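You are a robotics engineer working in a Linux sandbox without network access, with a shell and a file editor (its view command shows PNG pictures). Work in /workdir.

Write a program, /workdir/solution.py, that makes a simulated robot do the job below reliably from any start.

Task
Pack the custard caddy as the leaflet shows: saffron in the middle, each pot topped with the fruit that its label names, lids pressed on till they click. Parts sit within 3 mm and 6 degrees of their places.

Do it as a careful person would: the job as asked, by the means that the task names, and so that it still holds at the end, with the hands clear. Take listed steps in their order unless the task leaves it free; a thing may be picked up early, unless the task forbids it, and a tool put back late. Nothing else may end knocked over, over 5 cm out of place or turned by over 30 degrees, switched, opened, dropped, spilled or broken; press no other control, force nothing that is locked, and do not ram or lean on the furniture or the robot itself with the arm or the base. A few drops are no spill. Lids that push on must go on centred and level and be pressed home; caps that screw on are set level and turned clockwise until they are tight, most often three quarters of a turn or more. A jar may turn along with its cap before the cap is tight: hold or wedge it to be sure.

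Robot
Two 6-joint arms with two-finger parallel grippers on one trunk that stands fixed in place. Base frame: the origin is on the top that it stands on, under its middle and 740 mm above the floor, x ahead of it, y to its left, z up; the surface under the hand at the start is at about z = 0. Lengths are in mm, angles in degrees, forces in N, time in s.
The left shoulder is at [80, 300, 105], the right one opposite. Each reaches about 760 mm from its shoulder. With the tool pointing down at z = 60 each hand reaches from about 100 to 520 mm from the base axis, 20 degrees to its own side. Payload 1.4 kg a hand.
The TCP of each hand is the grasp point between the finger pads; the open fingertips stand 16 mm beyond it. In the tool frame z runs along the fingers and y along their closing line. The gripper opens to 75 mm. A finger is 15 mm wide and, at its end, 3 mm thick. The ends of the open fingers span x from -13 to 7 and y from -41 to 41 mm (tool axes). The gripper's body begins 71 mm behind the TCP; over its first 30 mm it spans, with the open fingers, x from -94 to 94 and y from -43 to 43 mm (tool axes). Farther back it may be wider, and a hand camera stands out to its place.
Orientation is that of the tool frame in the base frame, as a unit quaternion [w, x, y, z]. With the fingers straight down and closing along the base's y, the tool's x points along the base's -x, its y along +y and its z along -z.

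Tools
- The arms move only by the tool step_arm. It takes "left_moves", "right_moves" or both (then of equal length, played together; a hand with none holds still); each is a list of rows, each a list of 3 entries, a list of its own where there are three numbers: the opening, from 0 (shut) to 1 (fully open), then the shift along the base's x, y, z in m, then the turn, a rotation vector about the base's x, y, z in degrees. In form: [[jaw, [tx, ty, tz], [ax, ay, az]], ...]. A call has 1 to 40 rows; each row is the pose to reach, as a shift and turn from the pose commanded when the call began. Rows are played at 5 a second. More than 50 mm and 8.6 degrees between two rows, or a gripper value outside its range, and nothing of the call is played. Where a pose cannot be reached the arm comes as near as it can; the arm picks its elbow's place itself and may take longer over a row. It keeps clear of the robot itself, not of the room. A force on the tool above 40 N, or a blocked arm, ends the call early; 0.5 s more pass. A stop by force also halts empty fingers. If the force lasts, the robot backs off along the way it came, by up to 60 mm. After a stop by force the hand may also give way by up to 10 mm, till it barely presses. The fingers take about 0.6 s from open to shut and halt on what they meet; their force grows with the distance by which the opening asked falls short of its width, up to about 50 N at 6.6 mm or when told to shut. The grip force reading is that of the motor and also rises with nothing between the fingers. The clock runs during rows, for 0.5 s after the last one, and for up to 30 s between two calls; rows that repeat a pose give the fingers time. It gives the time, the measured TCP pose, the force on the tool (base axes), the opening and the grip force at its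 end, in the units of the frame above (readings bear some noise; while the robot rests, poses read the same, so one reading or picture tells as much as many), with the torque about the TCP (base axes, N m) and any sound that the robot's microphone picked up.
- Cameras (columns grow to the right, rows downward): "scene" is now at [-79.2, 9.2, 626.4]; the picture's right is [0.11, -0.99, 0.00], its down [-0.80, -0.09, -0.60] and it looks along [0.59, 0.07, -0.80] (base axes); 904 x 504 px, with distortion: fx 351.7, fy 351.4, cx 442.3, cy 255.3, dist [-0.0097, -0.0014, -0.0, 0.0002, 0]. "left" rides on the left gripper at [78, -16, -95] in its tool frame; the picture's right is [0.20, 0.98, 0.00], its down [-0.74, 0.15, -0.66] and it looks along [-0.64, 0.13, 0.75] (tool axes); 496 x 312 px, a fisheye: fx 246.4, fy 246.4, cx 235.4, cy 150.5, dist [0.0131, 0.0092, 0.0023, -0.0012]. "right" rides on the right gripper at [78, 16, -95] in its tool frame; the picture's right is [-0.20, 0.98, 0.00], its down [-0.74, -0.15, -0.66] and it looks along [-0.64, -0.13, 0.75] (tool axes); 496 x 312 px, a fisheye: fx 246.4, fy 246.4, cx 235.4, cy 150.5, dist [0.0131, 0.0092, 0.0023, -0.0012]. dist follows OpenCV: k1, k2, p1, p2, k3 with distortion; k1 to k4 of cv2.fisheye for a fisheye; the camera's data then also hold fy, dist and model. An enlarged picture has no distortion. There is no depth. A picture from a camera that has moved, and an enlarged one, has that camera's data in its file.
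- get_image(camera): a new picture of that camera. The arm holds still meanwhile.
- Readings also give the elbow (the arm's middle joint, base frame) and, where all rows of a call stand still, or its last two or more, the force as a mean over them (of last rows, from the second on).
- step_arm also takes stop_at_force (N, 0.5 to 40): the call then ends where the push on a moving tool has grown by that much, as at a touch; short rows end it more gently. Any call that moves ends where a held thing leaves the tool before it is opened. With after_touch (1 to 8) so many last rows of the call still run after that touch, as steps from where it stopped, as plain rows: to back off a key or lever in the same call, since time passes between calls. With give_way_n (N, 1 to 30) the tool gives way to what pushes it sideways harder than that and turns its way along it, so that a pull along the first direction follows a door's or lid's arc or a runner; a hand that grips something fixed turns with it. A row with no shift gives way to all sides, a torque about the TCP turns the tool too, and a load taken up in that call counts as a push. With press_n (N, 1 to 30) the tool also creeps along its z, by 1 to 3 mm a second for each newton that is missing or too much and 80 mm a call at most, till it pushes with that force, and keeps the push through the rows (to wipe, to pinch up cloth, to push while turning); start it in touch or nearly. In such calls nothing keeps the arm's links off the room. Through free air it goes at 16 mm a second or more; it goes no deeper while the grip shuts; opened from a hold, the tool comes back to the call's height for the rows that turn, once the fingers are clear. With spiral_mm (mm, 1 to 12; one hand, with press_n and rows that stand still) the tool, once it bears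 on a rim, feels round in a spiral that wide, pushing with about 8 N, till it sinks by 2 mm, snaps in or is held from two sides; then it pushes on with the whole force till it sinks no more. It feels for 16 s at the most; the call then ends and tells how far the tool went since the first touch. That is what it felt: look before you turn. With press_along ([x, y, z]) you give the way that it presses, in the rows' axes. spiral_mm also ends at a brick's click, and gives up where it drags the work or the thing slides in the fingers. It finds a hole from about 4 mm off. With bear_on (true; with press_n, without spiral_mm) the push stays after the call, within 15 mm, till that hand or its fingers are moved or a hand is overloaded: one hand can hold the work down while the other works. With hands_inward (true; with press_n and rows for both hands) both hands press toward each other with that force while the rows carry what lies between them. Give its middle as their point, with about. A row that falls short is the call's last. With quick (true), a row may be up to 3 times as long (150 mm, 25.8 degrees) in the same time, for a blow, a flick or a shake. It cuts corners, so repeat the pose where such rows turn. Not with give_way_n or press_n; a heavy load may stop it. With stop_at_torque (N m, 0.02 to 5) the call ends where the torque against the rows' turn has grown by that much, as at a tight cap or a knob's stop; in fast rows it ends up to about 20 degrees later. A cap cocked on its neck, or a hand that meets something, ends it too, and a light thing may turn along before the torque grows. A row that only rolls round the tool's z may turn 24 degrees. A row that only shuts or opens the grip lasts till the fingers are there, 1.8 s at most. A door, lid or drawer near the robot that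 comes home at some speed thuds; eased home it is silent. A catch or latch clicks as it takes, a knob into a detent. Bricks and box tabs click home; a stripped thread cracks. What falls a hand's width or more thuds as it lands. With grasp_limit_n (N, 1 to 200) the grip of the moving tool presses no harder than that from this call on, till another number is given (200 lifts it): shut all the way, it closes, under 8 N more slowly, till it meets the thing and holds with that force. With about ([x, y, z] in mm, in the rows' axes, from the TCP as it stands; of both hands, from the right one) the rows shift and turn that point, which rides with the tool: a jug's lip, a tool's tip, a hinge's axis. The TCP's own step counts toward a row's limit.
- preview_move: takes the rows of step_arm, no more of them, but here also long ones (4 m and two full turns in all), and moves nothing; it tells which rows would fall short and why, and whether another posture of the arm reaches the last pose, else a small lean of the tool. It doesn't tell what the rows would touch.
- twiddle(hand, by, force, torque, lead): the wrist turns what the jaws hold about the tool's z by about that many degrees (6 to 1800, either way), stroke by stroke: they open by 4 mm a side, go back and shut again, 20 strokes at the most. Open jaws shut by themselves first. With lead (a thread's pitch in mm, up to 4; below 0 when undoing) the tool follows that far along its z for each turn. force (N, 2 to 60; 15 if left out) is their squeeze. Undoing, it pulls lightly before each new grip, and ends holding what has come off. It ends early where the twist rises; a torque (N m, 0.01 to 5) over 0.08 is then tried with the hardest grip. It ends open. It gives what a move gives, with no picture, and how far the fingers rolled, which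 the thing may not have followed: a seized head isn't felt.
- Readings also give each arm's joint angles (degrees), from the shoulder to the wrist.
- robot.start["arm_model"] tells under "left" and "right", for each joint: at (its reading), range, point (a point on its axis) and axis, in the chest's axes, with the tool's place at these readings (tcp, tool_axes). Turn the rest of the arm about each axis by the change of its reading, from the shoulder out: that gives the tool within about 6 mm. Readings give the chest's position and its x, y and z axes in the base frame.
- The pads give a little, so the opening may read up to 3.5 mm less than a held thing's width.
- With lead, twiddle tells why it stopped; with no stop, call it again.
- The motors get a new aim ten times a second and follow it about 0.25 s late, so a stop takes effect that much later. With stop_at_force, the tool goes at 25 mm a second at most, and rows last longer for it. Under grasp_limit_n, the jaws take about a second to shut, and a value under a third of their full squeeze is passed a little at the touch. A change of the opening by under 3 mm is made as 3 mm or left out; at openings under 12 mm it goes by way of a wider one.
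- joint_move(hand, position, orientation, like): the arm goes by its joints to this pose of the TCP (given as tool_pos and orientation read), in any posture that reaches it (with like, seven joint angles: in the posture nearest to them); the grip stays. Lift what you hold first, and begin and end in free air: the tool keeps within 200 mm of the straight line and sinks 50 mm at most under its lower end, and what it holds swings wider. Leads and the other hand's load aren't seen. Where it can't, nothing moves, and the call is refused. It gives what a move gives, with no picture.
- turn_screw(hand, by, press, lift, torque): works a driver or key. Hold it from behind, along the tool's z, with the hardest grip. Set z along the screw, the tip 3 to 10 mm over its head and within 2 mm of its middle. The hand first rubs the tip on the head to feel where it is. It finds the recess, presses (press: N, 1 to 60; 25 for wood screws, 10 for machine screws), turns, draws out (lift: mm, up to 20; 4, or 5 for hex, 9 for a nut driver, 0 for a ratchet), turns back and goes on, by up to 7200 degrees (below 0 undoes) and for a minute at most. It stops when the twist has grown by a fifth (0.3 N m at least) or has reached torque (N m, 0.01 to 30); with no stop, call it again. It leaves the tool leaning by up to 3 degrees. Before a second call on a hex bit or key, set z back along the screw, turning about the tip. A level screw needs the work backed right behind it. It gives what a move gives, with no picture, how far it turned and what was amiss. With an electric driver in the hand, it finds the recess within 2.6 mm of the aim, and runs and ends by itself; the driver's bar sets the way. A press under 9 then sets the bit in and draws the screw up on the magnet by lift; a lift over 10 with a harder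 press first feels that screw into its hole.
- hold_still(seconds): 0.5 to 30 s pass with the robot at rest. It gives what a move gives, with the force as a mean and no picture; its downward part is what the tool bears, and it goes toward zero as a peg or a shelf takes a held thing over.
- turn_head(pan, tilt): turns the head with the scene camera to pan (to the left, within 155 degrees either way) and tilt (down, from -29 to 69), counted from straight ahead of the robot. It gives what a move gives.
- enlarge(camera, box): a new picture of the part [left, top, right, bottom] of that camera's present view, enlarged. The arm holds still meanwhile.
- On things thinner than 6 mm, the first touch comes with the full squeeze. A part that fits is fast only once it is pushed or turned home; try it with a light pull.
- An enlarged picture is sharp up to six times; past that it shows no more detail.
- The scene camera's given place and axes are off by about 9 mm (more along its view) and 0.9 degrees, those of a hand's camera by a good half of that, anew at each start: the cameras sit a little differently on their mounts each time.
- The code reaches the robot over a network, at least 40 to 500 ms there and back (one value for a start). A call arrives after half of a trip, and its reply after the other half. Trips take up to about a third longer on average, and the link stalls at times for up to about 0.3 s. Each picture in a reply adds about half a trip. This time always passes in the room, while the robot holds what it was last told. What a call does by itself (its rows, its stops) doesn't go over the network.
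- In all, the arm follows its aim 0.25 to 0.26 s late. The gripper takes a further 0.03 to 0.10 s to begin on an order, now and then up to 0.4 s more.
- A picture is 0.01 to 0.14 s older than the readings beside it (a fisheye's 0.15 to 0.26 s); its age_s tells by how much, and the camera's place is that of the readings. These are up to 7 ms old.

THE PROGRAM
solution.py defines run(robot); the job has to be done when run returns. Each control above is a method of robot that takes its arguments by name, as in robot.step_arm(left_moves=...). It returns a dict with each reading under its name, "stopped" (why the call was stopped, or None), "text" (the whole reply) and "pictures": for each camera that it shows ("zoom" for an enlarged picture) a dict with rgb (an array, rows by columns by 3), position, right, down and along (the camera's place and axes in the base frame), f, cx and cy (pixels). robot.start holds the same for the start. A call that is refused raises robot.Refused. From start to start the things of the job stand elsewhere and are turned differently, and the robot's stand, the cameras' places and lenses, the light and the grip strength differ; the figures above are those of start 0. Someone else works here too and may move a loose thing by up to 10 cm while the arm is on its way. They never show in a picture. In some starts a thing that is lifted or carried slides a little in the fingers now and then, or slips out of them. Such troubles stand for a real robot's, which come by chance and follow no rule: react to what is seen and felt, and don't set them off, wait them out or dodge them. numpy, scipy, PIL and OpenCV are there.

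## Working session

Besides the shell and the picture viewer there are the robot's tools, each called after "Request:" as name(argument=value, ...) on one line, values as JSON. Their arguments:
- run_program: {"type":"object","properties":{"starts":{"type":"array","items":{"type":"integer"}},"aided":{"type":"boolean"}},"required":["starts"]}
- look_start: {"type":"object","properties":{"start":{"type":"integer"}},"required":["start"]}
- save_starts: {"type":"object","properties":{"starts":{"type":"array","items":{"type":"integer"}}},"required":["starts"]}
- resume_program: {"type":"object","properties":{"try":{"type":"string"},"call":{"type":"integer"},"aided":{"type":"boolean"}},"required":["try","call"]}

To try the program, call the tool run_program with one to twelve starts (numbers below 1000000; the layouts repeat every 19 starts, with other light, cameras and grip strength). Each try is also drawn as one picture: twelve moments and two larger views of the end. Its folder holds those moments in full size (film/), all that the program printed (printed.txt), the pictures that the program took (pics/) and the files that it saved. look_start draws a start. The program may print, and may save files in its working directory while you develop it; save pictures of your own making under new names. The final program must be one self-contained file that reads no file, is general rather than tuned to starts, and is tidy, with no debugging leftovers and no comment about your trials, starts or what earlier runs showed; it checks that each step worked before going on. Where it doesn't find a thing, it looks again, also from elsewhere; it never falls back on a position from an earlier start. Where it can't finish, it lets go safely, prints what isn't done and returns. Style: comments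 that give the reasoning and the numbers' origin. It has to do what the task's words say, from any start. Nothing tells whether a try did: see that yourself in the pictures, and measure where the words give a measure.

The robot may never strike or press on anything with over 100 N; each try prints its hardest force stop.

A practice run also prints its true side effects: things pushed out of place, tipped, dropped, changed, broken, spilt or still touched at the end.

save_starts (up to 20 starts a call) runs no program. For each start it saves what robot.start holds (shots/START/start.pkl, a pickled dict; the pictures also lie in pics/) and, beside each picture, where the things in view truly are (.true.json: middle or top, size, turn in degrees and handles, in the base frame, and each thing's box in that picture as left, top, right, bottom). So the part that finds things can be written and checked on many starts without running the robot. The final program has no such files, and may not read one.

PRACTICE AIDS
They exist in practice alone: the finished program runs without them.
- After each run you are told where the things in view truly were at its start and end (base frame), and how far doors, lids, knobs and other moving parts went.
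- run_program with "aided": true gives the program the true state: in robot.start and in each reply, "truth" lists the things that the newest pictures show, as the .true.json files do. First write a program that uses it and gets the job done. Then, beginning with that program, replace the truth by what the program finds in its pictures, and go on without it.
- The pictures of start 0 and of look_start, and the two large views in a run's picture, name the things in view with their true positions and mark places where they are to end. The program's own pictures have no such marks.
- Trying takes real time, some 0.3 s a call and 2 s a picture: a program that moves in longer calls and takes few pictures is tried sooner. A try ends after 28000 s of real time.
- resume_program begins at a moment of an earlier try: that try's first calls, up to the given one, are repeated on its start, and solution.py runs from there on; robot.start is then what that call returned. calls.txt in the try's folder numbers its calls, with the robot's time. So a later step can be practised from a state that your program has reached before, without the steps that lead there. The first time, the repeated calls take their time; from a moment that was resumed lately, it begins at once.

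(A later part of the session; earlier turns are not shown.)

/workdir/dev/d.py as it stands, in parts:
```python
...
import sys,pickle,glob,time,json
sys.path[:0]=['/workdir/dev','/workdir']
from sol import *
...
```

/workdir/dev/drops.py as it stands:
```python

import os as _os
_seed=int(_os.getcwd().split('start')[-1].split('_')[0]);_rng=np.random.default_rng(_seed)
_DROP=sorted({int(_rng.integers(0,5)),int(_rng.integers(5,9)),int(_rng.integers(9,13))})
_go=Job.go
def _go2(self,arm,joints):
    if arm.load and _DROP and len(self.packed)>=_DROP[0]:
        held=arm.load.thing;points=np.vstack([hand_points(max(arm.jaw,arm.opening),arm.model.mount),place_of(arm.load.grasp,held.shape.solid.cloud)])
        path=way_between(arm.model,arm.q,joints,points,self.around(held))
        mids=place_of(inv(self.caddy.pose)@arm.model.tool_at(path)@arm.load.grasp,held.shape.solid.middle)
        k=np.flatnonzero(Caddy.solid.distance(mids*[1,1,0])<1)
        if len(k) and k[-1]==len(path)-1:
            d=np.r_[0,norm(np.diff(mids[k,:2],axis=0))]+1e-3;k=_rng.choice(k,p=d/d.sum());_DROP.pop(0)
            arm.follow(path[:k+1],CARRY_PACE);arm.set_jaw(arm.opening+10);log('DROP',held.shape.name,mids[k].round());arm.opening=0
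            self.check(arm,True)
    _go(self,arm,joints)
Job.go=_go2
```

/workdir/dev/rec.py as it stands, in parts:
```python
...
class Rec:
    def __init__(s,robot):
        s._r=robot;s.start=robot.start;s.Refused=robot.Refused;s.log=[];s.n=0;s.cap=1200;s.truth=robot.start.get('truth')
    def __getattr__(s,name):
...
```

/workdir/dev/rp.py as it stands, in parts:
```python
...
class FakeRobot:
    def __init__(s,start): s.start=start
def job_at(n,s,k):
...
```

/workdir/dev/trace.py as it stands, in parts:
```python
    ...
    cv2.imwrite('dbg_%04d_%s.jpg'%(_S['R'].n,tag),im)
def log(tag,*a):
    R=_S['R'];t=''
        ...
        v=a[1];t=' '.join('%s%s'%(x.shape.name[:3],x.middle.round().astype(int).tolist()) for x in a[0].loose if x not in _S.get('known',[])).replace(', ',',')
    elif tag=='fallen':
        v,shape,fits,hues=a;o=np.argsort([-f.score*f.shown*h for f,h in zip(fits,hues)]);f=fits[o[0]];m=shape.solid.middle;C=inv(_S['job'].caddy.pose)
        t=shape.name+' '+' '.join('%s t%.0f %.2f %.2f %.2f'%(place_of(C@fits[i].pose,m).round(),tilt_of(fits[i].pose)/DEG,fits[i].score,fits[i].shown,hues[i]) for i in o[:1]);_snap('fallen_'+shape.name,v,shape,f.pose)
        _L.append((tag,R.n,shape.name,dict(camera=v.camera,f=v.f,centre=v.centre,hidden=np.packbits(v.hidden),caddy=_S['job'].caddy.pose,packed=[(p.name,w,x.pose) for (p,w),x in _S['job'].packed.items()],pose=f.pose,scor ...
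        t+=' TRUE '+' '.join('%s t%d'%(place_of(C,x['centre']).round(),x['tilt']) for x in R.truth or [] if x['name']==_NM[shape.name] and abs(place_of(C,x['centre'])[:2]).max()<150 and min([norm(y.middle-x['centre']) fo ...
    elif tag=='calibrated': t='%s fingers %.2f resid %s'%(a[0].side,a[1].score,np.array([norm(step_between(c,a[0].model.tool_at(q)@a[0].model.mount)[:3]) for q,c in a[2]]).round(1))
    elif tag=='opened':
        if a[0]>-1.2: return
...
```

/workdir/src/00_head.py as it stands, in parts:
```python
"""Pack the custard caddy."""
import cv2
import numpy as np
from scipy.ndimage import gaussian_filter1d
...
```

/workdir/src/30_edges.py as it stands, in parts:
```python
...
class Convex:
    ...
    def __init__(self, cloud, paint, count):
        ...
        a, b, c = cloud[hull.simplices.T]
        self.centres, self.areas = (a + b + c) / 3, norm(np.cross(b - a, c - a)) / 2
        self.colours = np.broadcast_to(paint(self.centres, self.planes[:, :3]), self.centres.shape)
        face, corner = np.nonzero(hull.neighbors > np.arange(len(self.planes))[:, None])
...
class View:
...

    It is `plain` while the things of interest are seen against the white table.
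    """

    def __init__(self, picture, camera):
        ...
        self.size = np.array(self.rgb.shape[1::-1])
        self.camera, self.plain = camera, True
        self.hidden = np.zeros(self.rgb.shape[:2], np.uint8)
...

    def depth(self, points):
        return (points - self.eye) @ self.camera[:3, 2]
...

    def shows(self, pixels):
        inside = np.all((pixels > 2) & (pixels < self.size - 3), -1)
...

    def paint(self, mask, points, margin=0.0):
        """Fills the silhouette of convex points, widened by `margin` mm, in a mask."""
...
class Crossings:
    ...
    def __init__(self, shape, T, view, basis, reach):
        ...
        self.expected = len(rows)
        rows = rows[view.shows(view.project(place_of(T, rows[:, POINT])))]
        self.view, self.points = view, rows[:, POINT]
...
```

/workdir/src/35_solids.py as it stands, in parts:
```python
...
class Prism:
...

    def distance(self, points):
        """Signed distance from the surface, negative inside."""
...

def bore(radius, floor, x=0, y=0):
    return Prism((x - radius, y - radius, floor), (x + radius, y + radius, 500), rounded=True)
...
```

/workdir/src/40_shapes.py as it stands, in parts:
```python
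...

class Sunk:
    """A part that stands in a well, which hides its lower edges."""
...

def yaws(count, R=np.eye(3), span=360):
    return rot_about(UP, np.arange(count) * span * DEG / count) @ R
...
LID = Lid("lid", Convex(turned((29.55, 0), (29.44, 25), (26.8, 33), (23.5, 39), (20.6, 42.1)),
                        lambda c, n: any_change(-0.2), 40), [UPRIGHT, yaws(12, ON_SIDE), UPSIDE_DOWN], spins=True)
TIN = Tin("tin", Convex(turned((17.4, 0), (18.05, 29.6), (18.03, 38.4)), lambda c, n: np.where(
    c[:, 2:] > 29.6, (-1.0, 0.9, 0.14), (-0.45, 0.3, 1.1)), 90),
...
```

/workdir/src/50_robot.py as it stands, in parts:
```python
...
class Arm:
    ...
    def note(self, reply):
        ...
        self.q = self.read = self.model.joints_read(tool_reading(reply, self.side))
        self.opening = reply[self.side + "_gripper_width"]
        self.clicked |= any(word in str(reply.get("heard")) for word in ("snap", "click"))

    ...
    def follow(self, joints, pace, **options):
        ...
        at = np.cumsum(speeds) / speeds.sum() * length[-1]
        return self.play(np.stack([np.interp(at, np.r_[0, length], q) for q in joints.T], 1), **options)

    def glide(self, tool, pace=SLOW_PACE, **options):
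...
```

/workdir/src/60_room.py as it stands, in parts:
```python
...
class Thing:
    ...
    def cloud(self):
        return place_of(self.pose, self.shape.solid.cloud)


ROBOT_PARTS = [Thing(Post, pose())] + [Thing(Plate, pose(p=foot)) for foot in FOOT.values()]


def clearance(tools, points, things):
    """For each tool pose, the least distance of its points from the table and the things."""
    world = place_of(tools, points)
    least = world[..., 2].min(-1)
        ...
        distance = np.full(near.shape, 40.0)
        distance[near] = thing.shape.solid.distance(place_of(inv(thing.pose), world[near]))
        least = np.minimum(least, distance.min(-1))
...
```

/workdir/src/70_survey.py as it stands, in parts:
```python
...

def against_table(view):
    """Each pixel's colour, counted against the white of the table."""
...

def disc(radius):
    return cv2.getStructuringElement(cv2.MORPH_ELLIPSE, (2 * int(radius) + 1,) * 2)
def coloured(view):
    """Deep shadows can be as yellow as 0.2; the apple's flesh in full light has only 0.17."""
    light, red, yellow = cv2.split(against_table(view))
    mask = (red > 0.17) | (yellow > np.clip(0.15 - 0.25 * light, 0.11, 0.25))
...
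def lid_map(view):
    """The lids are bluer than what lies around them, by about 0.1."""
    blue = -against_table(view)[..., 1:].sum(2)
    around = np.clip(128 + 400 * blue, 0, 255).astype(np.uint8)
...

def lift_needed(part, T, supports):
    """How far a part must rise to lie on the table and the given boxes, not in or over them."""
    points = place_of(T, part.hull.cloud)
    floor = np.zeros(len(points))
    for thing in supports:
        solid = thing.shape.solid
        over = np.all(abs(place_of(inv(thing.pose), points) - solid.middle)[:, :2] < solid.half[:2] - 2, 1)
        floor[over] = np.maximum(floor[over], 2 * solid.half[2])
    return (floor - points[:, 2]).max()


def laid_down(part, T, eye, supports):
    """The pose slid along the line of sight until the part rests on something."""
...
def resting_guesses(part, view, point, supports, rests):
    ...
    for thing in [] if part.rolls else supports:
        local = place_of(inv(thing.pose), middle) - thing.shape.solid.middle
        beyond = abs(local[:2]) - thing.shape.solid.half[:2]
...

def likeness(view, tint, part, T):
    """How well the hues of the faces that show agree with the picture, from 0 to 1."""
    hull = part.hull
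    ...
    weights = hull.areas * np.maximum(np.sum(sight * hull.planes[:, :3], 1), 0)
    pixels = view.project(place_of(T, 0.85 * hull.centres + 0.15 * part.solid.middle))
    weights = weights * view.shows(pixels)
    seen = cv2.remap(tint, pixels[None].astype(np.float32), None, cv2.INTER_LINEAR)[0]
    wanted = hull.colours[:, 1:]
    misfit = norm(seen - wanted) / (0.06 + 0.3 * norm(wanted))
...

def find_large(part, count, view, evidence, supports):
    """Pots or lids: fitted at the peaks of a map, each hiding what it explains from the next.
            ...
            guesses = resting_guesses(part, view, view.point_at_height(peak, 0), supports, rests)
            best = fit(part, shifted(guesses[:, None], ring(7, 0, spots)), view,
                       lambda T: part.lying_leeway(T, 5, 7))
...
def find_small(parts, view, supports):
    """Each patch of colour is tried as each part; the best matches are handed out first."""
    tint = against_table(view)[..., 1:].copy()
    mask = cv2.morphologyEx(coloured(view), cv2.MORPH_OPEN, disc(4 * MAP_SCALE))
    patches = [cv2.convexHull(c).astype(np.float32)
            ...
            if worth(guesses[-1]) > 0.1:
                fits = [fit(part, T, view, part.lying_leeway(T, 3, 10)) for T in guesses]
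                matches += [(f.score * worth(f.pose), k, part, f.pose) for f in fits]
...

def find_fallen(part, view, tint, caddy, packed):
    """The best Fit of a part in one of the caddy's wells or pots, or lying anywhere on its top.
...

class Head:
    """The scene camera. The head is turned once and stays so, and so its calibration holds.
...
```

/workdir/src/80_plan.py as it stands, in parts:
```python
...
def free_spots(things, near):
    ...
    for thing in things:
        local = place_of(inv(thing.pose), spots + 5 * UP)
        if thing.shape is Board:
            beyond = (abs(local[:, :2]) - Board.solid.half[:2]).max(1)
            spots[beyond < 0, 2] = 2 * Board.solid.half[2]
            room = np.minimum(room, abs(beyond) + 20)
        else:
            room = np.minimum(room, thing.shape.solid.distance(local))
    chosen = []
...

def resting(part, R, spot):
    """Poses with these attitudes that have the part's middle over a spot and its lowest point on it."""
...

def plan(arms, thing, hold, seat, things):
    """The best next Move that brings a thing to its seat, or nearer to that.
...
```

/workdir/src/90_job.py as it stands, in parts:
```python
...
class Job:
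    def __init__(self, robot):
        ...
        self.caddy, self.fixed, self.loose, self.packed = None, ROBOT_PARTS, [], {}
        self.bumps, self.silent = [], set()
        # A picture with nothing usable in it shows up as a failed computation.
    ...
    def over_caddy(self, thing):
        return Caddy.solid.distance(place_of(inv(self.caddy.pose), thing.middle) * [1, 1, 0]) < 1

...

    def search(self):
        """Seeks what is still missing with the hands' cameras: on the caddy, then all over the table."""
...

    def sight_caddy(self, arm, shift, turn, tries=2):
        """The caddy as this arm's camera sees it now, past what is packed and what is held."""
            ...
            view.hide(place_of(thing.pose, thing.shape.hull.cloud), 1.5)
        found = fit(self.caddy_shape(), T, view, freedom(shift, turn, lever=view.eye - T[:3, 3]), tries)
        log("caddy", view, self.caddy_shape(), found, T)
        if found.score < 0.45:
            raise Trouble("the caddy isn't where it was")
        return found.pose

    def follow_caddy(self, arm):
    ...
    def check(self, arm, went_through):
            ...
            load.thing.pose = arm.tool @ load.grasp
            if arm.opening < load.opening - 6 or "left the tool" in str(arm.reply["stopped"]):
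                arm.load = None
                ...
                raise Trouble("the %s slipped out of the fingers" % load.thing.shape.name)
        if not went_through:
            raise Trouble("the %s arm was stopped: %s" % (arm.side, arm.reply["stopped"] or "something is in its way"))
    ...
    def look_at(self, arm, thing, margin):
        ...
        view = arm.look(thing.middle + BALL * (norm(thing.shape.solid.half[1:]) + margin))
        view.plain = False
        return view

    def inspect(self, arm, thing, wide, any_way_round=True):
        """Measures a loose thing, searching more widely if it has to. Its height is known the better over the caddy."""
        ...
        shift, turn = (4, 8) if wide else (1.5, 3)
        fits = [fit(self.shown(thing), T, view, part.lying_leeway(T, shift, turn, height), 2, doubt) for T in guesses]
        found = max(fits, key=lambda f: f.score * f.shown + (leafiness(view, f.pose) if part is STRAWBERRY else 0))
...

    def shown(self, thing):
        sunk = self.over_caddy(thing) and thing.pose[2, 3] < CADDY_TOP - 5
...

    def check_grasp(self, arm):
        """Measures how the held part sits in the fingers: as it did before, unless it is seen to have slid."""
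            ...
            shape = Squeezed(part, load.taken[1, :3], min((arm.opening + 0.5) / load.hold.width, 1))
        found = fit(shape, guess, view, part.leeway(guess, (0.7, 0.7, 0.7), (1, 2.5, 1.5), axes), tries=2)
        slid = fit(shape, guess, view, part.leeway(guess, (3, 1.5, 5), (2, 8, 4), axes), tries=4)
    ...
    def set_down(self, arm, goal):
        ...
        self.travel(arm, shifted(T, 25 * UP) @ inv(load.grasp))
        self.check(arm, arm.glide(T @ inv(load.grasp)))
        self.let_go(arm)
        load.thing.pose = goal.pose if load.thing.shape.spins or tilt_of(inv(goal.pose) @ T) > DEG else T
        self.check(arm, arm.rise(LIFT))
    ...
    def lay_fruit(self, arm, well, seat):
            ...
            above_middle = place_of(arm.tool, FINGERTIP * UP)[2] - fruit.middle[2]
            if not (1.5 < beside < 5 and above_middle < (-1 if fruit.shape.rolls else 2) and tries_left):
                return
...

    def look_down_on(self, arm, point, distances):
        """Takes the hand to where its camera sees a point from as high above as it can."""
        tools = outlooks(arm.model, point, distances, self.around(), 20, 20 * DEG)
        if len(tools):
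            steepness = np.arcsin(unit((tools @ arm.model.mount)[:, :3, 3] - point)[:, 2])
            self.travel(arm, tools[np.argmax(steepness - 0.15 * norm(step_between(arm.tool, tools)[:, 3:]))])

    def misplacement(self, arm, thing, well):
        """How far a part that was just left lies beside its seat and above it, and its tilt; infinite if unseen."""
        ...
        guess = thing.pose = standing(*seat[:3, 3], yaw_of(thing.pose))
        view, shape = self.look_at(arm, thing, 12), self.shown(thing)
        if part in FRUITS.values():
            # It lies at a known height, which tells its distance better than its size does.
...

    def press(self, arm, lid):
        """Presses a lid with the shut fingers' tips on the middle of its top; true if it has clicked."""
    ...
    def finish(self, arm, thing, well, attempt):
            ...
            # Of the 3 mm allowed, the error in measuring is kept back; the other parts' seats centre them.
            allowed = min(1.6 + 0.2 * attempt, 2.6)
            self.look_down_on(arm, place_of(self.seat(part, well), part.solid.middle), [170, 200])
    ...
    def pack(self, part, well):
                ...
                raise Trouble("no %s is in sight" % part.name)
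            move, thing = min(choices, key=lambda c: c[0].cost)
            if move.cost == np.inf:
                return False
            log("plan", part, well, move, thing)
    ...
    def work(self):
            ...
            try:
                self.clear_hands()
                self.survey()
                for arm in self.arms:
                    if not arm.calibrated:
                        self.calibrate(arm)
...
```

```bash
cd /workdir; cp -r src tmp/src_bak8; cat > tmp/e2.py <<'EOF'
import sys;sys.path.insert(0,'/workdir/dev')
from ed import *
# --- false alarm of a yielding banana
sub('50_robot.py','''        self.opening = reply[self.side + "_gripper_width"]
''','''        self.opening, self.squeeze = reply[self.side + "_gripper_width"], reply[self.side + "_finger_force"]
        self.lost_hold = "left the tool" in str(reply.get("stopped"))
''')
sub('50_robot.py','''        return self.play(np.stack([np.interp(at, np.r_[0, length], q) for q in joints.T], 1), **options)
''','''        if self.play(np.stack([np.interp(at, np.r_[0, length], q) for q in joints.T], 1), **options):
            return True
        # A soft thing that yields to the opening asked is reported as lost, though it still resists with 3 N or more.
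        if self.lost_hold and self.jaw > 0 and self.squeeze > 1.5:
            return self.follow(joints[min(np.argmin(norm(joints - self.q)) + 1, len(joints) - 1):], pace, **options)
        return False
''')
between('90_job.py','''            if arm.opening < load.opening - 6 or''','''        if not went_through:''','''            if arm.opening < load.opening - 6 or (arm.lost_hold and not went_through):
                # Fingers that haven't shut may still cradle it, so they go on as if they held it.
                arm.load, load.opening = load if arm.opening > 3 else None, arm.opening
                log("slip", arm, load)
                raise Trouble("the %s slipped in the fingers" % load.thing.shape.name)
''')
sub('90_job.py','''        self.check(arm, arm.glide(T @ inv(load.grasp)))
        self.let_go(arm)
''','''        # If it meets the table early and slides in the fingers, it is down all the same.
        arm.glide(T @ inv(load.grasp))
        self.let_go(arm)
''')
sub('90_job.py','if not (1.5 < beside < 5','if not (1.9 < beside < 5')
sub('90_job.py','allowed = min(1.6 + 0.2 * attempt, 2.6)','allowed = min(2.1 + 0.15 * attempt, 2.7)')
# --- first sight of the caddy
sub('90_job.py','''        found = fit(self.caddy_shape(), T, view, freedom(shift, turn, lever=view.eye - T[:3, 3]), tries)
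        log("caddy", view, self.caddy_shape(), found, T)
        if found.score < 0.45:
            raise Trouble("the caddy isn't where it was")
        return found.pose
''','''        # Before its calibration an arm can be 45 mm out.
        for guesses in (T, shifted(T, np.vstack([ring(8 + 2 * shift, 0, 6), ring(12 + 4 * shift, 0, 10)]))):
            found = fit(self.caddy_shape(), guesses, view, freedom(shift, turn, lever=view.eye - T[:3, 3]), tries)
            log("caddy", view, self.caddy_shape(), found, T)
            if found.score > 0.45:
                return found.pose
        raise Trouble("the caddy isn't where it was")
''')
# --- solids: tops and occlusion
between('35_solids.py','    def distance(self, points):','def bore','''    def beside(self, points):
        """Signed distance from its outline as seen from above."""
        flat = abs(points[..., :2] - self.middle[:2]) - self.core
        return norm(np.maximum(flat, 0)) + np.minimum(flat.max(-1), 0) - self.radius

    def distance(self, points):
        """Signed distance from the surface, negative inside."""
        side, end = self.beside(points), abs(points[..., 2] - self.middle[2]) - self.half[2]
        distance = np.hypot(np.maximum(side, 0), np.maximum(end, 0)) + np.minimum(np.maximum(side, end), 0)
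        for hollow in self.hollows:
            distance = np.maximum(distance, -hollow.distance(points))
        return distance

    def top(self, points):
        """The height at which it bears things at these places; within 2 mm of an edge they slip off."""
        height = np.where(self.beside(points) < -2, self.middle[2] + self.half[2], -np.inf)
        for hollow in self.hollows:
            height = np.where(hollow.beside(points) < 2, hollow.middle[2] - hollow.half[2], height)
        return height


''')
sub('30_edges.py','''    It is `plain` while the things of interest are seen against the white table.
''','''    It is `plain` while the things of interest are seen against the white table. Pixels marked
    in `hidden` show nothing of interest, and the things listed in `screens` hide what is behind them.
''')
sub('30_edges.py','self.camera, self.plain = camera, True','self.camera, self.plain, self.screens = camera, True, []')
between('30_edges.py','    def shows(self, pixels):','    def paint','''    def shows(self, points):
        pixels = self.project(points)
        at = np.clip(np.rint(pixels), 0, self.size - 1).astype(int)
        shown = np.all((pixels > 2) & (pixels < self.size - 3), -1) & (self.hidden[at[:, 1], at[:, 0]] == 0)
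        sight = points + np.array([2, 7, 15, 27, 44, 66])[:, None, None] * unit(self.eye - points)
        for thing in self.screens:
            if thing.distance(points[0]) < 110:
                shown &= thing.distance(sight).min(0) > 0
        return shown

''')
sub('30_edges.py','rows = rows[view.shows(view.project(place_of(T, rows[:, POINT])))]','rows = rows[view.shows(place_of(T, rows[:, POINT]))]')
sub('60_room.py','''        return place_of(self.pose, self.shape.solid.cloud)

''','''        return place_of(self.pose, self.shape.solid.cloud)

    def own(self, points):
        return (points - self.pose[:3, 3]) @ self.pose[:3, :3]

    def distance(self, points):
        return self.shape.solid.distance(self.own(points))

''')
sub('60_room.py','distance[near] = thing.shape.solid.distance(place_of(inv(thing.pose), world[near]))','distance[near] = thing.distance(world[near])')
between('70_survey.py','def lift_needed','def laid_down','''def lift_needed(part, T, supports):
    """How far a part must rise to lie on the table and the given upright things, not in or over them."""
    points = place_of(T, part.hull.cloud)
    floor = np.zeros(points.shape[:-1])
    for thing in supports:
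        floor = np.maximum(floor, thing.pose[2, 3] + thing.shape.solid.top(thing.own(points)))
    return (floor - points[..., 2]).max(-1)


''')
sub('70_survey.py','local = place_of(inv(thing.pose), middle) - thing.shape.solid.middle','local = thing.own(middle) - thing.shape.solid.middle')
sub('70_survey.py','''    pixels = view.project(place_of(T, 0.85 * hull.centres + 0.15 * part.solid.middle))
    weights = weights * view.shows(pixels)
    seen = cv2.remap(tint, pixels[None].astype(np.float32), None, cv2.INTER_LINEAR)[0]
''','''    points = place_of(T, 0.85 * hull.centres + 0.15 * part.solid.middle)
    weights = weights * view.shows(points)
    seen = cv2.remap(tint, view.project(points)[None].astype(np.float32), None, cv2.INTER_LINEAR)[0]
''')
sub('80_plan.py','''        local = place_of(inv(thing.pose), spots + 5 * UP)
        if thing.shape is Board:
            beyond = (abs(local[:, :2]) - Board.solid.half[:2]).max(1)
''','''        if thing.shape is Board:
            beyond = Board.solid.beside(thing.own(spots))
''')
sub('80_plan.py','room = np.minimum(room, thing.shape.solid.distance(local))','room = np.minimum(room, thing.distance(spots + 5 * UP))')
sub('90_job.py','return Caddy.solid.distance(place_of(inv(self.caddy.pose), thing.middle) * [1, 1, 0]) < 1','return Caddy.solid.beside(self.caddy.own(thing.middle)) < 1')
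EOF
python3 tmp/e2.py; cat dev/d.py | head -40; python3 - <<'EOF'
import pickle
r=pickle.load(open('/workdir/runs/031_start207/rec.pkl','rb'))
for name,kw,q in r['log'][470:475]:
    if q.get('truth'):
        for x in q['truth'][:20]:
            if x['tilt']>30: print(x)
        break
EOF
```

```text
import os;os.environ['OMP_NUM_THREADS']=os.environ['OPENBLAS_NUM_THREADS']='1'
import sys,pickle,glob,time,json
sys.path[:0]=['/workdir/dev','/workdir']
from sol import *
from montage import montage
np.set_printoptions(suppress=True,linewidth=170,precision=3)
def rundir(n,s=None): return sorted(glob.glob(f'/workdir/runs/{n:03d}_start{"*" if s is None else s}'))[0]
def rec(n,s=None): return pickle.load(open(rundir(n,s)+'/rec.pkl','rb'))
import functools
@functools.lru_cache(None)
def picmap(d):
    log=pickle.load(open(d+'/rec.pkl','rb'))['log'];ns=[p['n'] for l in log for p in l[2]['pictures'].values()]
    fs=[f for f in sorted(glob.glob(d+'/pics/*.png'),key=lambda f:int(f.split('/')[-1].split('_')[0])) if '/000_' not in f]
    if len(fs)!=len(ns): print('picmap',len(fs),len(ns));fs=fs[-len(ns):]
    return dict(zip(ns,fs))
def rgb(d,n): return cv2.imread(picmap(d)[n])[...,::-1].copy()
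def mkview(d,n,camera,f,centre,hidden=None):
    v=View({'rgb':rgb(d,n),'f':f,'cx':centre[0],'cy':centre[1]},camera)
    if hidden is not None: v.hidden=hidden.copy()
    return v
def draw(v,shape=None,T=None,scale=1,col=(0,255,0),im=None,gain=1):
    if im is None:
        im=cv2.resize(np.clip(v.rgb[...,::-1]*float(gain),0,255).astype(np.uint8),None,fx=scale,fy=scale,interpolation=cv2.INTER_AREA if scale<1 else cv2.INTER_CUBIC)
    if shape is not None:
        rows=shape.edges(place_of(inv(T),v.eye));P=v.project(place_of(T,rows[:,:3]));ok=v.shows(P)
        for p,o in zip((P+.5)*scale-.5,ok):
            if abs(p).max()<5000: cv2.circle(im,(int(p[0]*8),int(p[1]*8)),8,col if o else (255,0,0),-1,cv2.LINE_AA,3)
    return im
{'name': 'dome lid', 'centre': [179.0, -85.0, 29.0], 'size': [59.0, 59.0, 43.0], 'yaw': 148.0, 'tilt': 112, 'foot_top_z': [-15.0, 73.0]}
```

```bash
cd /workdir; cat > tmp/e3.py <<'EOF'
import sys;sys.path.insert(0,'/workdir/dev')
from ed import *
sub('00_head.py','import cv2\n','from functools import cached_property\n\nimport cv2\n')
between('30_edges.py','    def shows(self, points):','    def paint','''    def shows(self, points):
        pixels = self.project(points)
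        at = np.clip(np.rint(pixels), 0, self.size - 1).astype(int)
        shown = np.all((pixels > 2) & (pixels < self.size - 3), -1) & (self.hidden[at[..., 1], at[..., 0]] == 0)
        steps = np.array([2, 7, 15, 27, 44, 66])[:, None, None]
        for thing in self.screens:
            near = shown & (norm(points - thing.middle) < norm(thing.shape.solid.half) + steps.max())
            if near.any():
                shown[near] = thing.distance(points[near] + steps * unit(self.eye - points[near])).min(0) > 0
        return shown

''')
sub('30_edges.py','''    def depth(self, points):''','''    @cached_property
    def white(self):
        """The table's colour, for the table fills most of a wide picture."""
        return np.median(self.colours(1.5)[::5, ::5][self.hidden[::5, ::5] == 0], 0)

    @cached_property
    def against_table(self):
        return self.colours(1.5) - self.white

    def depth(self, points):''')
between('70_survey.py','def against_table(view):','def disc','')
s=open('/workdir/src/70_survey.py').read()
s=s.replace('cv2.split(against_table(view))','cv2.split(view.against_table)').replace('-against_table(view)[','-view.against_table[')
s=s.replace('''    tint = against_table(view)[..., 1:].copy()
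    mask = cv2.morph''','''    mask = cv2.morph''').replace('likeness(view, tint, part, T)\n            guesses','likeness(view, part, T)\n            guesses')
open('/workdir/src/70_survey.py','w').write(s)
sub('30_edges.py','''        self.centres, self.areas = (a + b + c) / 3, norm(np.cross(b - a, c - a)) / 2
''','''        self.centres, areas = (a + b + c) / 3, np.cumsum(norm(np.cross(b - a, c - a)))
        self.fair_sample = np.searchsorted(areas, (np.arange(100) + 0.5) * areas[-1] / 100)
''')
between('70_survey.py','def likeness(','def find_large','''def likeness(view, part, T):
    """How well the hues of the faces that show agree with the picture, from 0 to 1. A clear part agrees with any."""
    hull, faces = part.hull, part.hull.fair_sample
    sight = unit(place_of(inv(T), view.eye)[..., None, :] - hull.centres[faces])
    facing = np.maximum(np.sum(sight * hull.planes[faces, :3], -1), 0)
    points = place_of(T, 0.85 * hull.centres[faces] + 0.15 * part.solid.middle)
    pixels = view.project(points).reshape(-1, len(faces), 2).astype(np.float32)
    seen, wanted = cv2.remap(view.against_table, pixels, None, cv2.INTER_LINEAR), hull.colours[faces]
    misfit = np.nan_to_num(norm((seen.reshape(points.shape) - wanted)[..., 1:]) / (0.06 + 0.3 * norm(wanted[:, 1:])))
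    weights = facing * view.shows(points)
    return np.sum(weights * np.exp(-0.5 * misfit ** 2), -1) / np.maximum(weights.sum(-1), 0.5 * facing.sum(-1))


''')
s=open('/workdir/src/80_plan.py').read();i=s.index('def resting(');j=s.index('def plan(');rest=s[i:j];open('/workdir/src/80_plan.py','w').write(s[:i]+s[j:])
sub('70_survey.py','def lift_needed(',rest+'def lift_needed(')
between('70_survey.py','def find_fallen(','class Head','''def merit(view, part, found):
    return found.score * np.sqrt(found.shown) * likeness(view, part, found.pose)


def hunt(part, view, place, radius, supports, count):
    """Fits of a part that may have fallen any way round near a place, the best first.

    The caddy is as colourful as the parts, so nothing there stands out. Instead random poses are
    lowered onto the supports, and those whose hues agree are fitted.
    """
    rng = np.random.default_rng(0)
    spread, lean, share = rng.random((3, 10 * count))
    outward, leaning = rot_about(UP, 360 * DEG * rng.random((2, 10 * count))) @ X
    # Half of the poses lean, by up to 45 degrees, and about a quarter start from the first rest.
    rests = part.rests[np.maximum((share * 1.25 - 0.25) * len(part.rests), 0).astype(int)]
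    attitudes = rot_about(leaning, np.maximum(90 * lean - 45, 0) * DEG * (not part.rolls)) @ rests
    guesses = resting(part, attitudes, place + radius * np.sqrt(spread)[:, None] * outward)
    guesses = shifted(guesses, lift_needed(part, guesses, supports)[:, None] * UP)
    hues = likeness(view, part, guesses)
    fits = [fit(part, T, view, part.leeway(T, 5, 10)) for T in guesses[hues >= 0.6 * hues.max()][:count]]
    return sorted(fits, key=lambda found: -merit(view, part, found))


''')
between('40_shapes.py','class Sunk:','def yaws','')
sub('40_shapes.py','''                        lambda c, n: any_change(-0.2), 40), [UPRIGHT, yaws(12, ON_SIDE), UPSIDE_DOWN], spins=True)''',
'''                        lambda c, n: any_change(-0.2), 40),
          [UPRIGHT, yaws(12, ON_SIDE), yaws(12, rot_about(X, 112 * DEG)), UPSIDE_DOWN], spins=True)''')
between('90_job.py','    def shown(self, thing):','    def check_grasp','')
sub('90_job.py','fit(self.shown(thing), T, view, part.lying','fit(part, T, view, part.lying')
sub('90_job.py','''        view, shape = self.look_at(arm, thing, 12), self.shown(thing)
''','''        view = self.look_at(arm, thing, 12)
''')
s=open('/workdir/src/90_job.py').read();i=s.index('    def misplacement');j=s.index('    def press(')
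s=s[:i]+s[i:j].replace('fit(shape,','fit(part,')+s[j:];open('/workdir/src/90_job.py','w').write(s)
sub('90_job.py','''        view.plain = False
        return view

    def inspect''','''        view.plain, view.screens = False, [self.caddy] * (thing.pose[2, 3] < CADDY_TOP + 30)
        return view

    def inspect''')
between('90_job.py','    def search(self):','    def sight_caddy','''    def scan(self, arm, place, radius, distances, earlier=(), sought=None):
        """A View of a place from above, in which the known things hide what is behind them."""
        self.look_down_on(arm, place, distances, earlier)
        if Caddy.solid.beside(self.caddy.own(place)) < 30:
            self.follow_caddy(arm)
        wide, view = arm.look(place + ring(300, 0)), arm.look(place + ring(radius, 0))
        wide.hide(self.caddy.cloud)
        view.plain, view.white, view.screens = False, wide.white, self.around(*self.fixed, sought)
        return view

    def hunt(self, part, view, place, radius, count):
        return hunt(part, view, place, radius, self.boards + [self.caddy] + list(self.packed.values()), count)

    def pinpoint(self, thing):
        """Measures a find from two sides, however it may lie. A false one doesn't fit both views in one place."""
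        part, arm, views, pairs = thing.shape, self.arms[int(thing.middle[1] < 0)], [], []
        for _ in range(2):
            views.append(self.scan(arm, thing.middle, 70, [220, 260], views, thing))
        for view, other in (views, views[::-1]):
            as_found = fit(part, thing.pose, view, part.leeway(thing.pose, 5, 10), tries=3)
            for first in [as_found] + self.hunt(part, view, thing.middle, 18, 150)[:25]:
                # The other view mostly tells how far away it is.
                second = fit(part, first.pose, other, part.leeway(first.pose, (1.5, 1.5, 5), 5, view.camera[:3, :3]))
                pairs.append((np.sqrt(merit(view, part, first) * merit(other, part, second)), second.pose))
        value, T = max(pairs, key=lambda pair: pair[0])
        log("pinpoint", views, thing, value, T)
        thing.pose = T
        if value < 0.3:
            self.loose.remove(thing)

    def pinpoint_new(self, known):
        for thing in [t for t in self.loose if t.shape in NEEDED]:
            if not any(other.shape is thing.shape and norm(other.middle - thing.middle) < 12 for other in known):
                self.pinpoint(thing)

    def search(self):
        """Seeks what is missing with the hands' cameras: where it was last, on the caddy, then all over the table."""
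        places = [self.handled.middle] * bool(self.handled) + [self.caddy.middle + side * Y for side in (-20, 20)]
        places += [np.array([x, y, 0]) for y, x in zip(*grid([-90, -290, -490, 90, 290, 490], [230, 450]))]
        for k, place in enumerate(places):
            if not any(map(self.missing, NEEDED)):
                break
            arm = self.arms[int(place[1] < self.caddy.middle[1])]
            view, known = self.scan(arm, place * [1, 1, 0] + 30 * UP, 160, [300, 340]), list(self.loose)
            self.sweep(top_view([view]), 8)
            log("search", self, view)
            self.pinpoint_new(known)
            for part in filter(self.missing, NEEDED):
                tried = []
                for found in self.hunt(part, view, place, 130, 1200 if part is LID else 400):
                    thing = Thing(part, found.pose)
                    if len(tried) == 3 or merit(view, part, found) < 0.2 or not self.missing(part):
                        break
                    if all(norm(thing.middle - middle) > 25 for middle in tried):
                        log("fallen", view, thing, found, place)
                        tried.append(thing.middle)
                        self.loose.append(thing)
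                        self.pinpoint(thing)

''')
sub('90_job.py','''    def look_down_on(self, arm, point, distances):
        """Takes the hand to where its camera sees a point from as high above as it can."""
        tools = outlooks(arm.model, point, distances, self.around(), 20, 20 * DEG)
        if len(tools):
            steepness = np.arcsin(unit((tools @ arm.model.mount)[:, :3, 3] - point)[:, 2])
            self.travel(arm, tools[np.argmax(steepness - 0.15 * norm(step_between(arm.tool, tools)[:, 3:]))])
''','''    def look_down_on(self, arm, point, distances, earlier=()):
        """Takes the hand to where it sees a point from as high above as it can, 35 degrees off any earlier views."""
        tools = outlooks(arm.model, point, distances, self.around(), 20, 20 * DEG)
        if len(tools):
            sights = unit((tools @ arm.model.mount)[:, :3, 3] - point)
            worth = np.arcsin(sights[:, 2]) - 0.15 * norm(step_between(arm.tool, tools)[:, 3:])
            for view in earlier:
                worth += 3 * np.minimum(norm(sights - unit(view.eye - point)), 35 * DEG)
            self.travel(arm, tools[np.argmax(worth)])
''')
sub('90_job.py','self.bumps, self.silent = [], set()','self.bumps, self.silent, self.handled = [], set(), None')
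sub('90_job.py','''            move, thing = min(choices, key=lambda c: c[0].cost)
''','''            move, thing = min(choices, key=lambda c: c[0].cost)
            self.handled = thing
''')
sub('90_job.py','''                arm.load, load.opening = load if arm.opening > 3 else None, arm.opening
''','''                load.opening = arm.opening
                if arm.opening < 3:
                    arm.load = None
                    self.loose.remove(load.thing)
''')
sub('90_job.py','''                self.clear_hands()
                self.survey()
                for arm in self.arms:
                    if not arm.calibrated:
                        self.calibrate(arm)
                self.search()
''','''                self.clear_hands()
                # Nothing is taken for granted about the thing that gave the trouble.
                known = self.loose = [thing for thing in self.loose if thing is not self.handled]
                self.survey()
                for arm in self.arms:
                    if not arm.calibrated:
                        self.calibrate(arm)
                self.pinpoint_new(known if self.handled else self.loose)
                self.search()
''')
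# dev
s=open('/workdir/dev/trace.py').read()
s=s.replace("P=v.project(place_of(T,rows[:,:3]))\n    for p,o in zip(P,v.shows(P))","W=place_of(T,rows[:,:3]);P=v.project(W)\n    for p,o in zip(P,v.shows(W))")
i=s.index("    elif tag=='fallen':");j=s.index("    elif tag=='calibrated'")
s=s[:i]+'''    elif tag=='fallen':
        v,th,f,place=a;t='%s %s t%.0f %.2f %.2f %.2f'%(th.shape.name,th.middle.round(),tilt_of(f.pose)/DEG,f.score,f.shown,likeness(v,th.shape,f.pose))+_true(th.shape,f.pose)
        _L.append((tag,R.n,th.shape.name,dict(views=[_pack(v)],pose=f.pose,place=place,**_scene(th))))
    elif tag=='pinpoint':
        vs,th,val,T=a;t='%s %s t%.0f -> t%.0f value %.2f'%(th.shape.name,th.middle.round(),tilt_of(th.pose)/DEG,tilt_of(T)/DEG,val)+_true(th.shape,T);_snap('pin_'+th.shape.name,vs[1],th.shape,T)
        _L.append((tag,R.n,th.shape.name,dict(views=[_pack(v) for v in vs],guess=th.pose,pose=T,value=val,**_scene(th))))
'''+s[j:]
s=s.replace("def log(tag,*a):",'''def _pack(v): return dict(n=v.n,camera=v.camera,f=v.f,centre=v.centre,hidden=np.packbits(v.hidden),white=v.white,screens=[(x.shape.name,x.pose) for x in v.screens])
def _truths(shape):
    R=_S['R'];j=_S['job'];tr=R.truth or [];c=[x for x in tr if x['name']=='custard caddy'] or _S.get('c');_S['c']=c
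    if not c: return []
    M=j.caddy.pose@inv(standing(*c[0]['centre'][:2],0,c[0]['yaw']*DEG)@pose(p=(0,2.5,0)))
    L=[(place_of(M,x['centre']),x['tilt']) for x in tr if x['name']==_NM[shape.name]]
    return [(p,t) for p,t in L if min([norm(y.middle-p) for y in j.packed.values() if y.shape is shape]+[99])>9]
def _true(shape,T):
    m=place_of(T,shape.solid.middle);L=_truths(shape)
    if not L: return ' TRUE none'
    p,t=min(L,key=lambda x:norm(x[0]-m));return ' TRUE off %s t%d'%((m-p).round(),t)
def _scene(th):
    j=_S['job'];return dict(supports=[(x.shape.name,x.pose) for x in j.boards+[j.caddy]+list(j.packed.values())],truths=_truths(th.shape))
_vi=View.__init__
def _vi2(self,picture,camera): _vi(self,picture,camera);self.n=picture.get('n')
View.__init__=_vi2
def log(tag,*a):''')
open('/workdir/dev/trace.py','w').write(s)
sub('/workdir/dev/d.py',"P=v.project(place_of(T,rows[:,:3]));ok=v.shows(P)","W=place_of(T,rows[:,:3]);P=v.project(W);ok=v.shows(W)")
sub('/workdir/dev/rec.py','s.cap=1200','s.cap=1500')
open('/workdir/dev/drops.py','w').write('''
import os as _os
_seed=int(_os.getcwd().split('start')[-1].split('_')[0]);_rng=np.random.default_rng(_seed)
_DROP=sorted([int(_rng.integers(0,5)),int(_rng.integers(1,5)),int(_rng.integers(5,9)),int(_rng.integers(5,9)),int(_rng.integers(9,13)),int(_rng.integers(9,13))])
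_go=Job.go
def _go2(self,arm,joints):
    if arm.load and _DROP and len(self.packed)>=_DROP[0]:
        held=arm.load.thing;points=np.vstack([hand_points(max(arm.jaw,arm.opening),arm.model.mount),place_of(arm.load.grasp,held.shape.solid.cloud)])
        path=way_between(arm.model,arm.q,joints,points,self.around(held))
        mids=place_of(inv(self.caddy.pose)@arm.model.tool_at(path)@arm.load.grasp,held.shape.solid.middle)
        over=Caddy.solid.beside(mids)
        if over[-1]<1 and over[0]>1:
            d=(np.r_[0,norm(np.diff(mids[:,:2],axis=0))]+1e-3)*np.where(over<25,2.5,1);k=_rng.choice(len(d),p=d/d.sum());_DROP.pop(0)
            arm.follow(path[:k+1],CARRY_PACE);arm.set_jaw(arm.opening+12);log('DROP',held.shape.name,mids[k].round());arm.opening=0
            self.check(arm,True)
    _go(self,arm,joints)
Job.go=_go2
''')
EOF
python3 tmp/e3.py && ./build.sh dev/trace.py dev/drops.py && grep -n "tint\|Sunk\|against_table(" src/*.py; cat dev/sv4.py; cat dev/sv3.py
```

```text
src/30_edges.py:124:    def against_table(self):
from rp import *
def scene_job(n,s,k):
    """job whose head replays the survey that ended at call k"""
    d=rundir(n,s);r=rec(n,s);ks=min(int(f[-8:-4]) for f in glob.glob(d+'/state_*.pkl') if int(f[-8:-4])>=k);j=job_at(n,s,ks)
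    def pic(k): return dict(r['log'][k-1][2]['pictures']['zoom'],rgb=rgb(d,k))
    H=Head.__new__(Head);H.camera=pickle.load(open(d+'/state_%04d.pkl'%ks,'rb'))['head'];H.calibrated=True
    class L:
        def picture(s,*a): return pic(k)
    H.lens=L();H.tiles=lambda:[pic(i) for i in range(k-8,k)];j.head=H
    return j,r['log'][k-2][2].get('truth')
if __name__=='__main__':
    ims=[]
    for s,k,c in ((209,554,(393,-200)),(207,472,(179,-85)),(208,546,(348,5))):
        j,_=scene_job(31,s,k);v=j.head.overview(j.head.tiles());v.hide(j.caddy.cloud,2);m=lid_map(v)
        u,w=v.project(np.array([*c,30.])).astype(int);sl=np.s_[max(w-150,0):w+150,u-150:u+150]
        sm=cv2.GaussianBlur(m*(v.hidden==0),(0,0),22);print(sm[w-30:w+30,u-30:u+30].max())
        a=np.vstack([cv2.resize(v.rgb[sl][...,::-1],(360,360)),cv2.resize(np.dstack([np.clip(m[sl]*200+50,0,255).astype(np.uint8)]*3),(360,360))]);ims.append(a)
    cv2.imwrite('../tmp/m0.png',np.hstack(ims))
from sv2 import *
import io,contextlib
NM={'pot':'custard pot','lid':'dome lid','tin':'saffron tin','banana':'banana slice','grape':'seedless grape','strawberry':'ripe strawberry','apple':'apple piece','lemon':'lemon wedge'}
def cmp(t,tr):
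    c=[x for x in tr if x['name']==NM[t.shape.name]]
    if not c: return ''
    x=min(c,key=lambda x:norm(t.middle-x['centre']));e=t.middle-x['centre']
    return '%.0f/%.0f'%(norm(e),min(tilt_of(t.pose)/DEG,180-tilt_of(t.pose)/DEG)-min(x['tilt'],180-x['tilt']))
if __name__=='__main__':
  ims=[]
  for s in [int(a) for a in sys.argv[1:]] or STARTS:
    v,C,tr,info=prep(s);L=find_leaflet(v,C)
    for l in L: v.hide(l.cloud,6)
    B=find_boards(v);v.hide(Thing(Caddy,C).cloud,2);t0=time.time()
    buf=io.StringIO()
    with contextlib.redirect_stdout(buf):
        pots=find_large(POT,4,v,custard_map(v),B);h=v.hidden.copy()
        lids=find_large(LID,4,v,lid_map(v),B)
    v.hidden[:]=h
    t1=time.time();small=find_small([TIN,BANANA,GRAPE,STRAWBERRY,APPLE,LEMON],v,B);t2=time.time()
    print(s,' '.join(l.split()[1] for l in buf.getvalue().splitlines()),'|',' '.join(cmp(t,tr) for t in pots+lids),'%.1f %.1f'%(t1-t0,t2-t1))
    print('    ',' '.join('%s %s (%.2f %.2f %.2f)'%(t.shape.name[:3],cmp(t,tr),t.info[0],*t.info[2:]) for t in sorted(small,key=lambda t:t.shape.name)))
```

```bash
cd /workdir/dev; cat > sv5.py <<'EOF'
# sv5.py RUN : replays the first survey of every try of a run and compares with the truth
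from sv4 import *
NM={'pot':'custard pot','lid':'dome lid','tin':'saffron tin','banana':'banana slice','grape':'seedless grape','strawberry':'ripe strawberry','apple':'apple piece','lemon':'lemon wedge'}
for d in sorted(glob.glob('/workdir/runs/%03d_start*'%int(sys.argv[1]))):
    s=int(d.split('start')[-1]);k=int(next(l for l in open(d+'/trace.txt') if ' survey ' in l).split()[0])
    j,tr=scene_job(int(sys.argv[1]),s,k);j.loose=[];j.packed={};t0=time.time();j.survey()
    c=[x for x in tr if x['name']=='custard caddy'][0];M=j.caddy.pose@inv(standing(*c['centre'][:2],0,c['yaw']*DEG)@pose(p=(0,2.5,0)));out=[]
    for t in j.loose:
        c=[x for x in tr if x['name']==NM[t.shape.name]]
        if not c: continue
        x=min(c,key=lambda x:norm(t.middle-place_of(M,x['centre'])));e=norm(t.middle-place_of(M,x['centre']));dt=min(tilt_of(t.pose)/DEG,180-tilt_of(t.pose)/DEG)-min(x['tilt'],180-x['tilt'])
        if e>6 or abs(dt)>12: out.append('%s %.0f/%.0f'%(t.shape.name,e,dt))
    print(s,'%.0fs'%(time.time()-t0),'missing',[p.name for p in NEEDED if j.missing(p)],out,flush=True)
EOF
sed -i 's/    def __init__(s,start): s.start=start/    Refused=KeyError\n    def __init__(s,start): s.start=start/' rp.py
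(python3 sv5.py 30 > ../tmp/o30.txt 2>&1 &) ; python3 sv5.py 32; sleep 5; cat ../tmp/o30.txt
```

```text
213 9s missing [] []
214 9s missing [] []
215 7s missing [] []
216 9s missing [] []
217 8s missing [] []
218 9s missing [] []
219 8s missing [] []
220 9s missing [] []
221 8s missing [] []
222 8s missing [] []
223 9s missing [] []
224 10s missing [] []
1 9s missing [] []
12 8s missing [] []
13 8s missing [] []
14 8s missing [] []
15 9s missing [] []
16 8s missing [] []
17 8s missing [] []
18 7s missing [] []
24 9s missing [] []
28 8s missing [] []
4 9s missing [] []
8 9s missing [] []
```

```bash
cd /workdir/dev; cat > ../tmp/t1.py <<'EOF'
import sys;sys.path.insert(0,'/workdir/dev')
from rp import *
np.set_printoptions(precision=1)
# sunk parts with the caddy as a screen
for s in (213,216,220):
    E,r=entries(32,s,['placed'])
    for e in E:
        if e['name'] not in('pot','tin'): continue
        ks=max(int(f[-8:-4]) for f in glob.glob(rundir(32,s)+'/state_*.pkl') if int(f[-8:-4])<=e['n']);j=job_at(32,s,ks);part=PARTS[e['name']];g=e['guess'];v=e['view'];v.plain=False
        well=min(list(WELLS)+['middle'],key=lambda w:norm(j.seat(part,w)[:3,3]-g[:3,3]));j.caddy.pose=shifted(j.caddy.pose,g[:3,3]-j.seat(part,well)[:3,3]);v.screens=[j.caddy]
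        t0=time.time();f=fit(part,g,v,part.leeway(g,(0.6,0.6,1.5),0.7),tries=3);print(s,e['name'],'%.2f -> %.2f sh %.2f'%(e['score'],f.score,f.shown),st(e['pose'],f.pose),'%.2fs'%(time.time()-t0))
EOF
python3 ../tmp/t1.py
```

```text
213 tin 0.77 -> 0.77 sh 0.79 [ 0. -0.  0.] [ 0.  -0.1  0. ] 0.08s
213 pot 0.63 -> 0.63 sh 0.76 [-0.  0. -0.] [0. 0. 0.] 0.08s
213 pot 0.63 -> 0.63 sh 0.76 [-0.  0. -0.] [-0.   0.1  0. ] 0.08s
213 pot 0.69 -> 0.68 sh 0.76 [-0. -0.  0.] [-0.  0. -0.] 0.08s
213 pot 0.63 -> 0.60 sh 0.84 [-0. -0.  0.] [-0.  0. -0.] 0.08s
216 tin 0.78 -> 0.79 sh 0.82 [-0.  0. -0.] [0. 0. 0.] 0.10s
216 pot 0.69 -> 0.69 sh 0.85 [ 0. -0.  0.] [-0. -0. -0.] 0.09s
216 pot 0.69 -> 0.69 sh 0.79 [ 0.  0. -0.] [ 0. -0.  0.] 0.08s
216 pot 0.70 -> 0.69 sh 0.79 [-0. -0.  0.] [-0.  0.  0.] 0.07s
216 pot 0.64 -> 0.63 sh 0.76 [ 0.  0. -0.] [ 0. -0. -0.] 0.07s
220 tin 0.77 -> 0.70 sh 0.83 [ 0.8 -0.3 -0.4] [-0.2 -0.3  0. ] 0.07s
220 pot 0.76 -> 0.72 sh 0.91 [-0.1  0.1 -0. ] [ 0.2  0.1 -0. ] 0.08s
220 pot 0.74 -> 0.71 sh 0.88 [ 0.1  0.  -0. ] [ 0.  -0.1 -0. ] 0.08s
220 pot 0.76 -> 0.73 sh 0.84 [ 0.  -0.1 -0. ] [-0.1 -0.   0. ] 0.10s
220 pot 0.73 -> 0.72 sh 0.76 [ 0. -0. -0.] [-0.  0.  0.] 0.08s
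```

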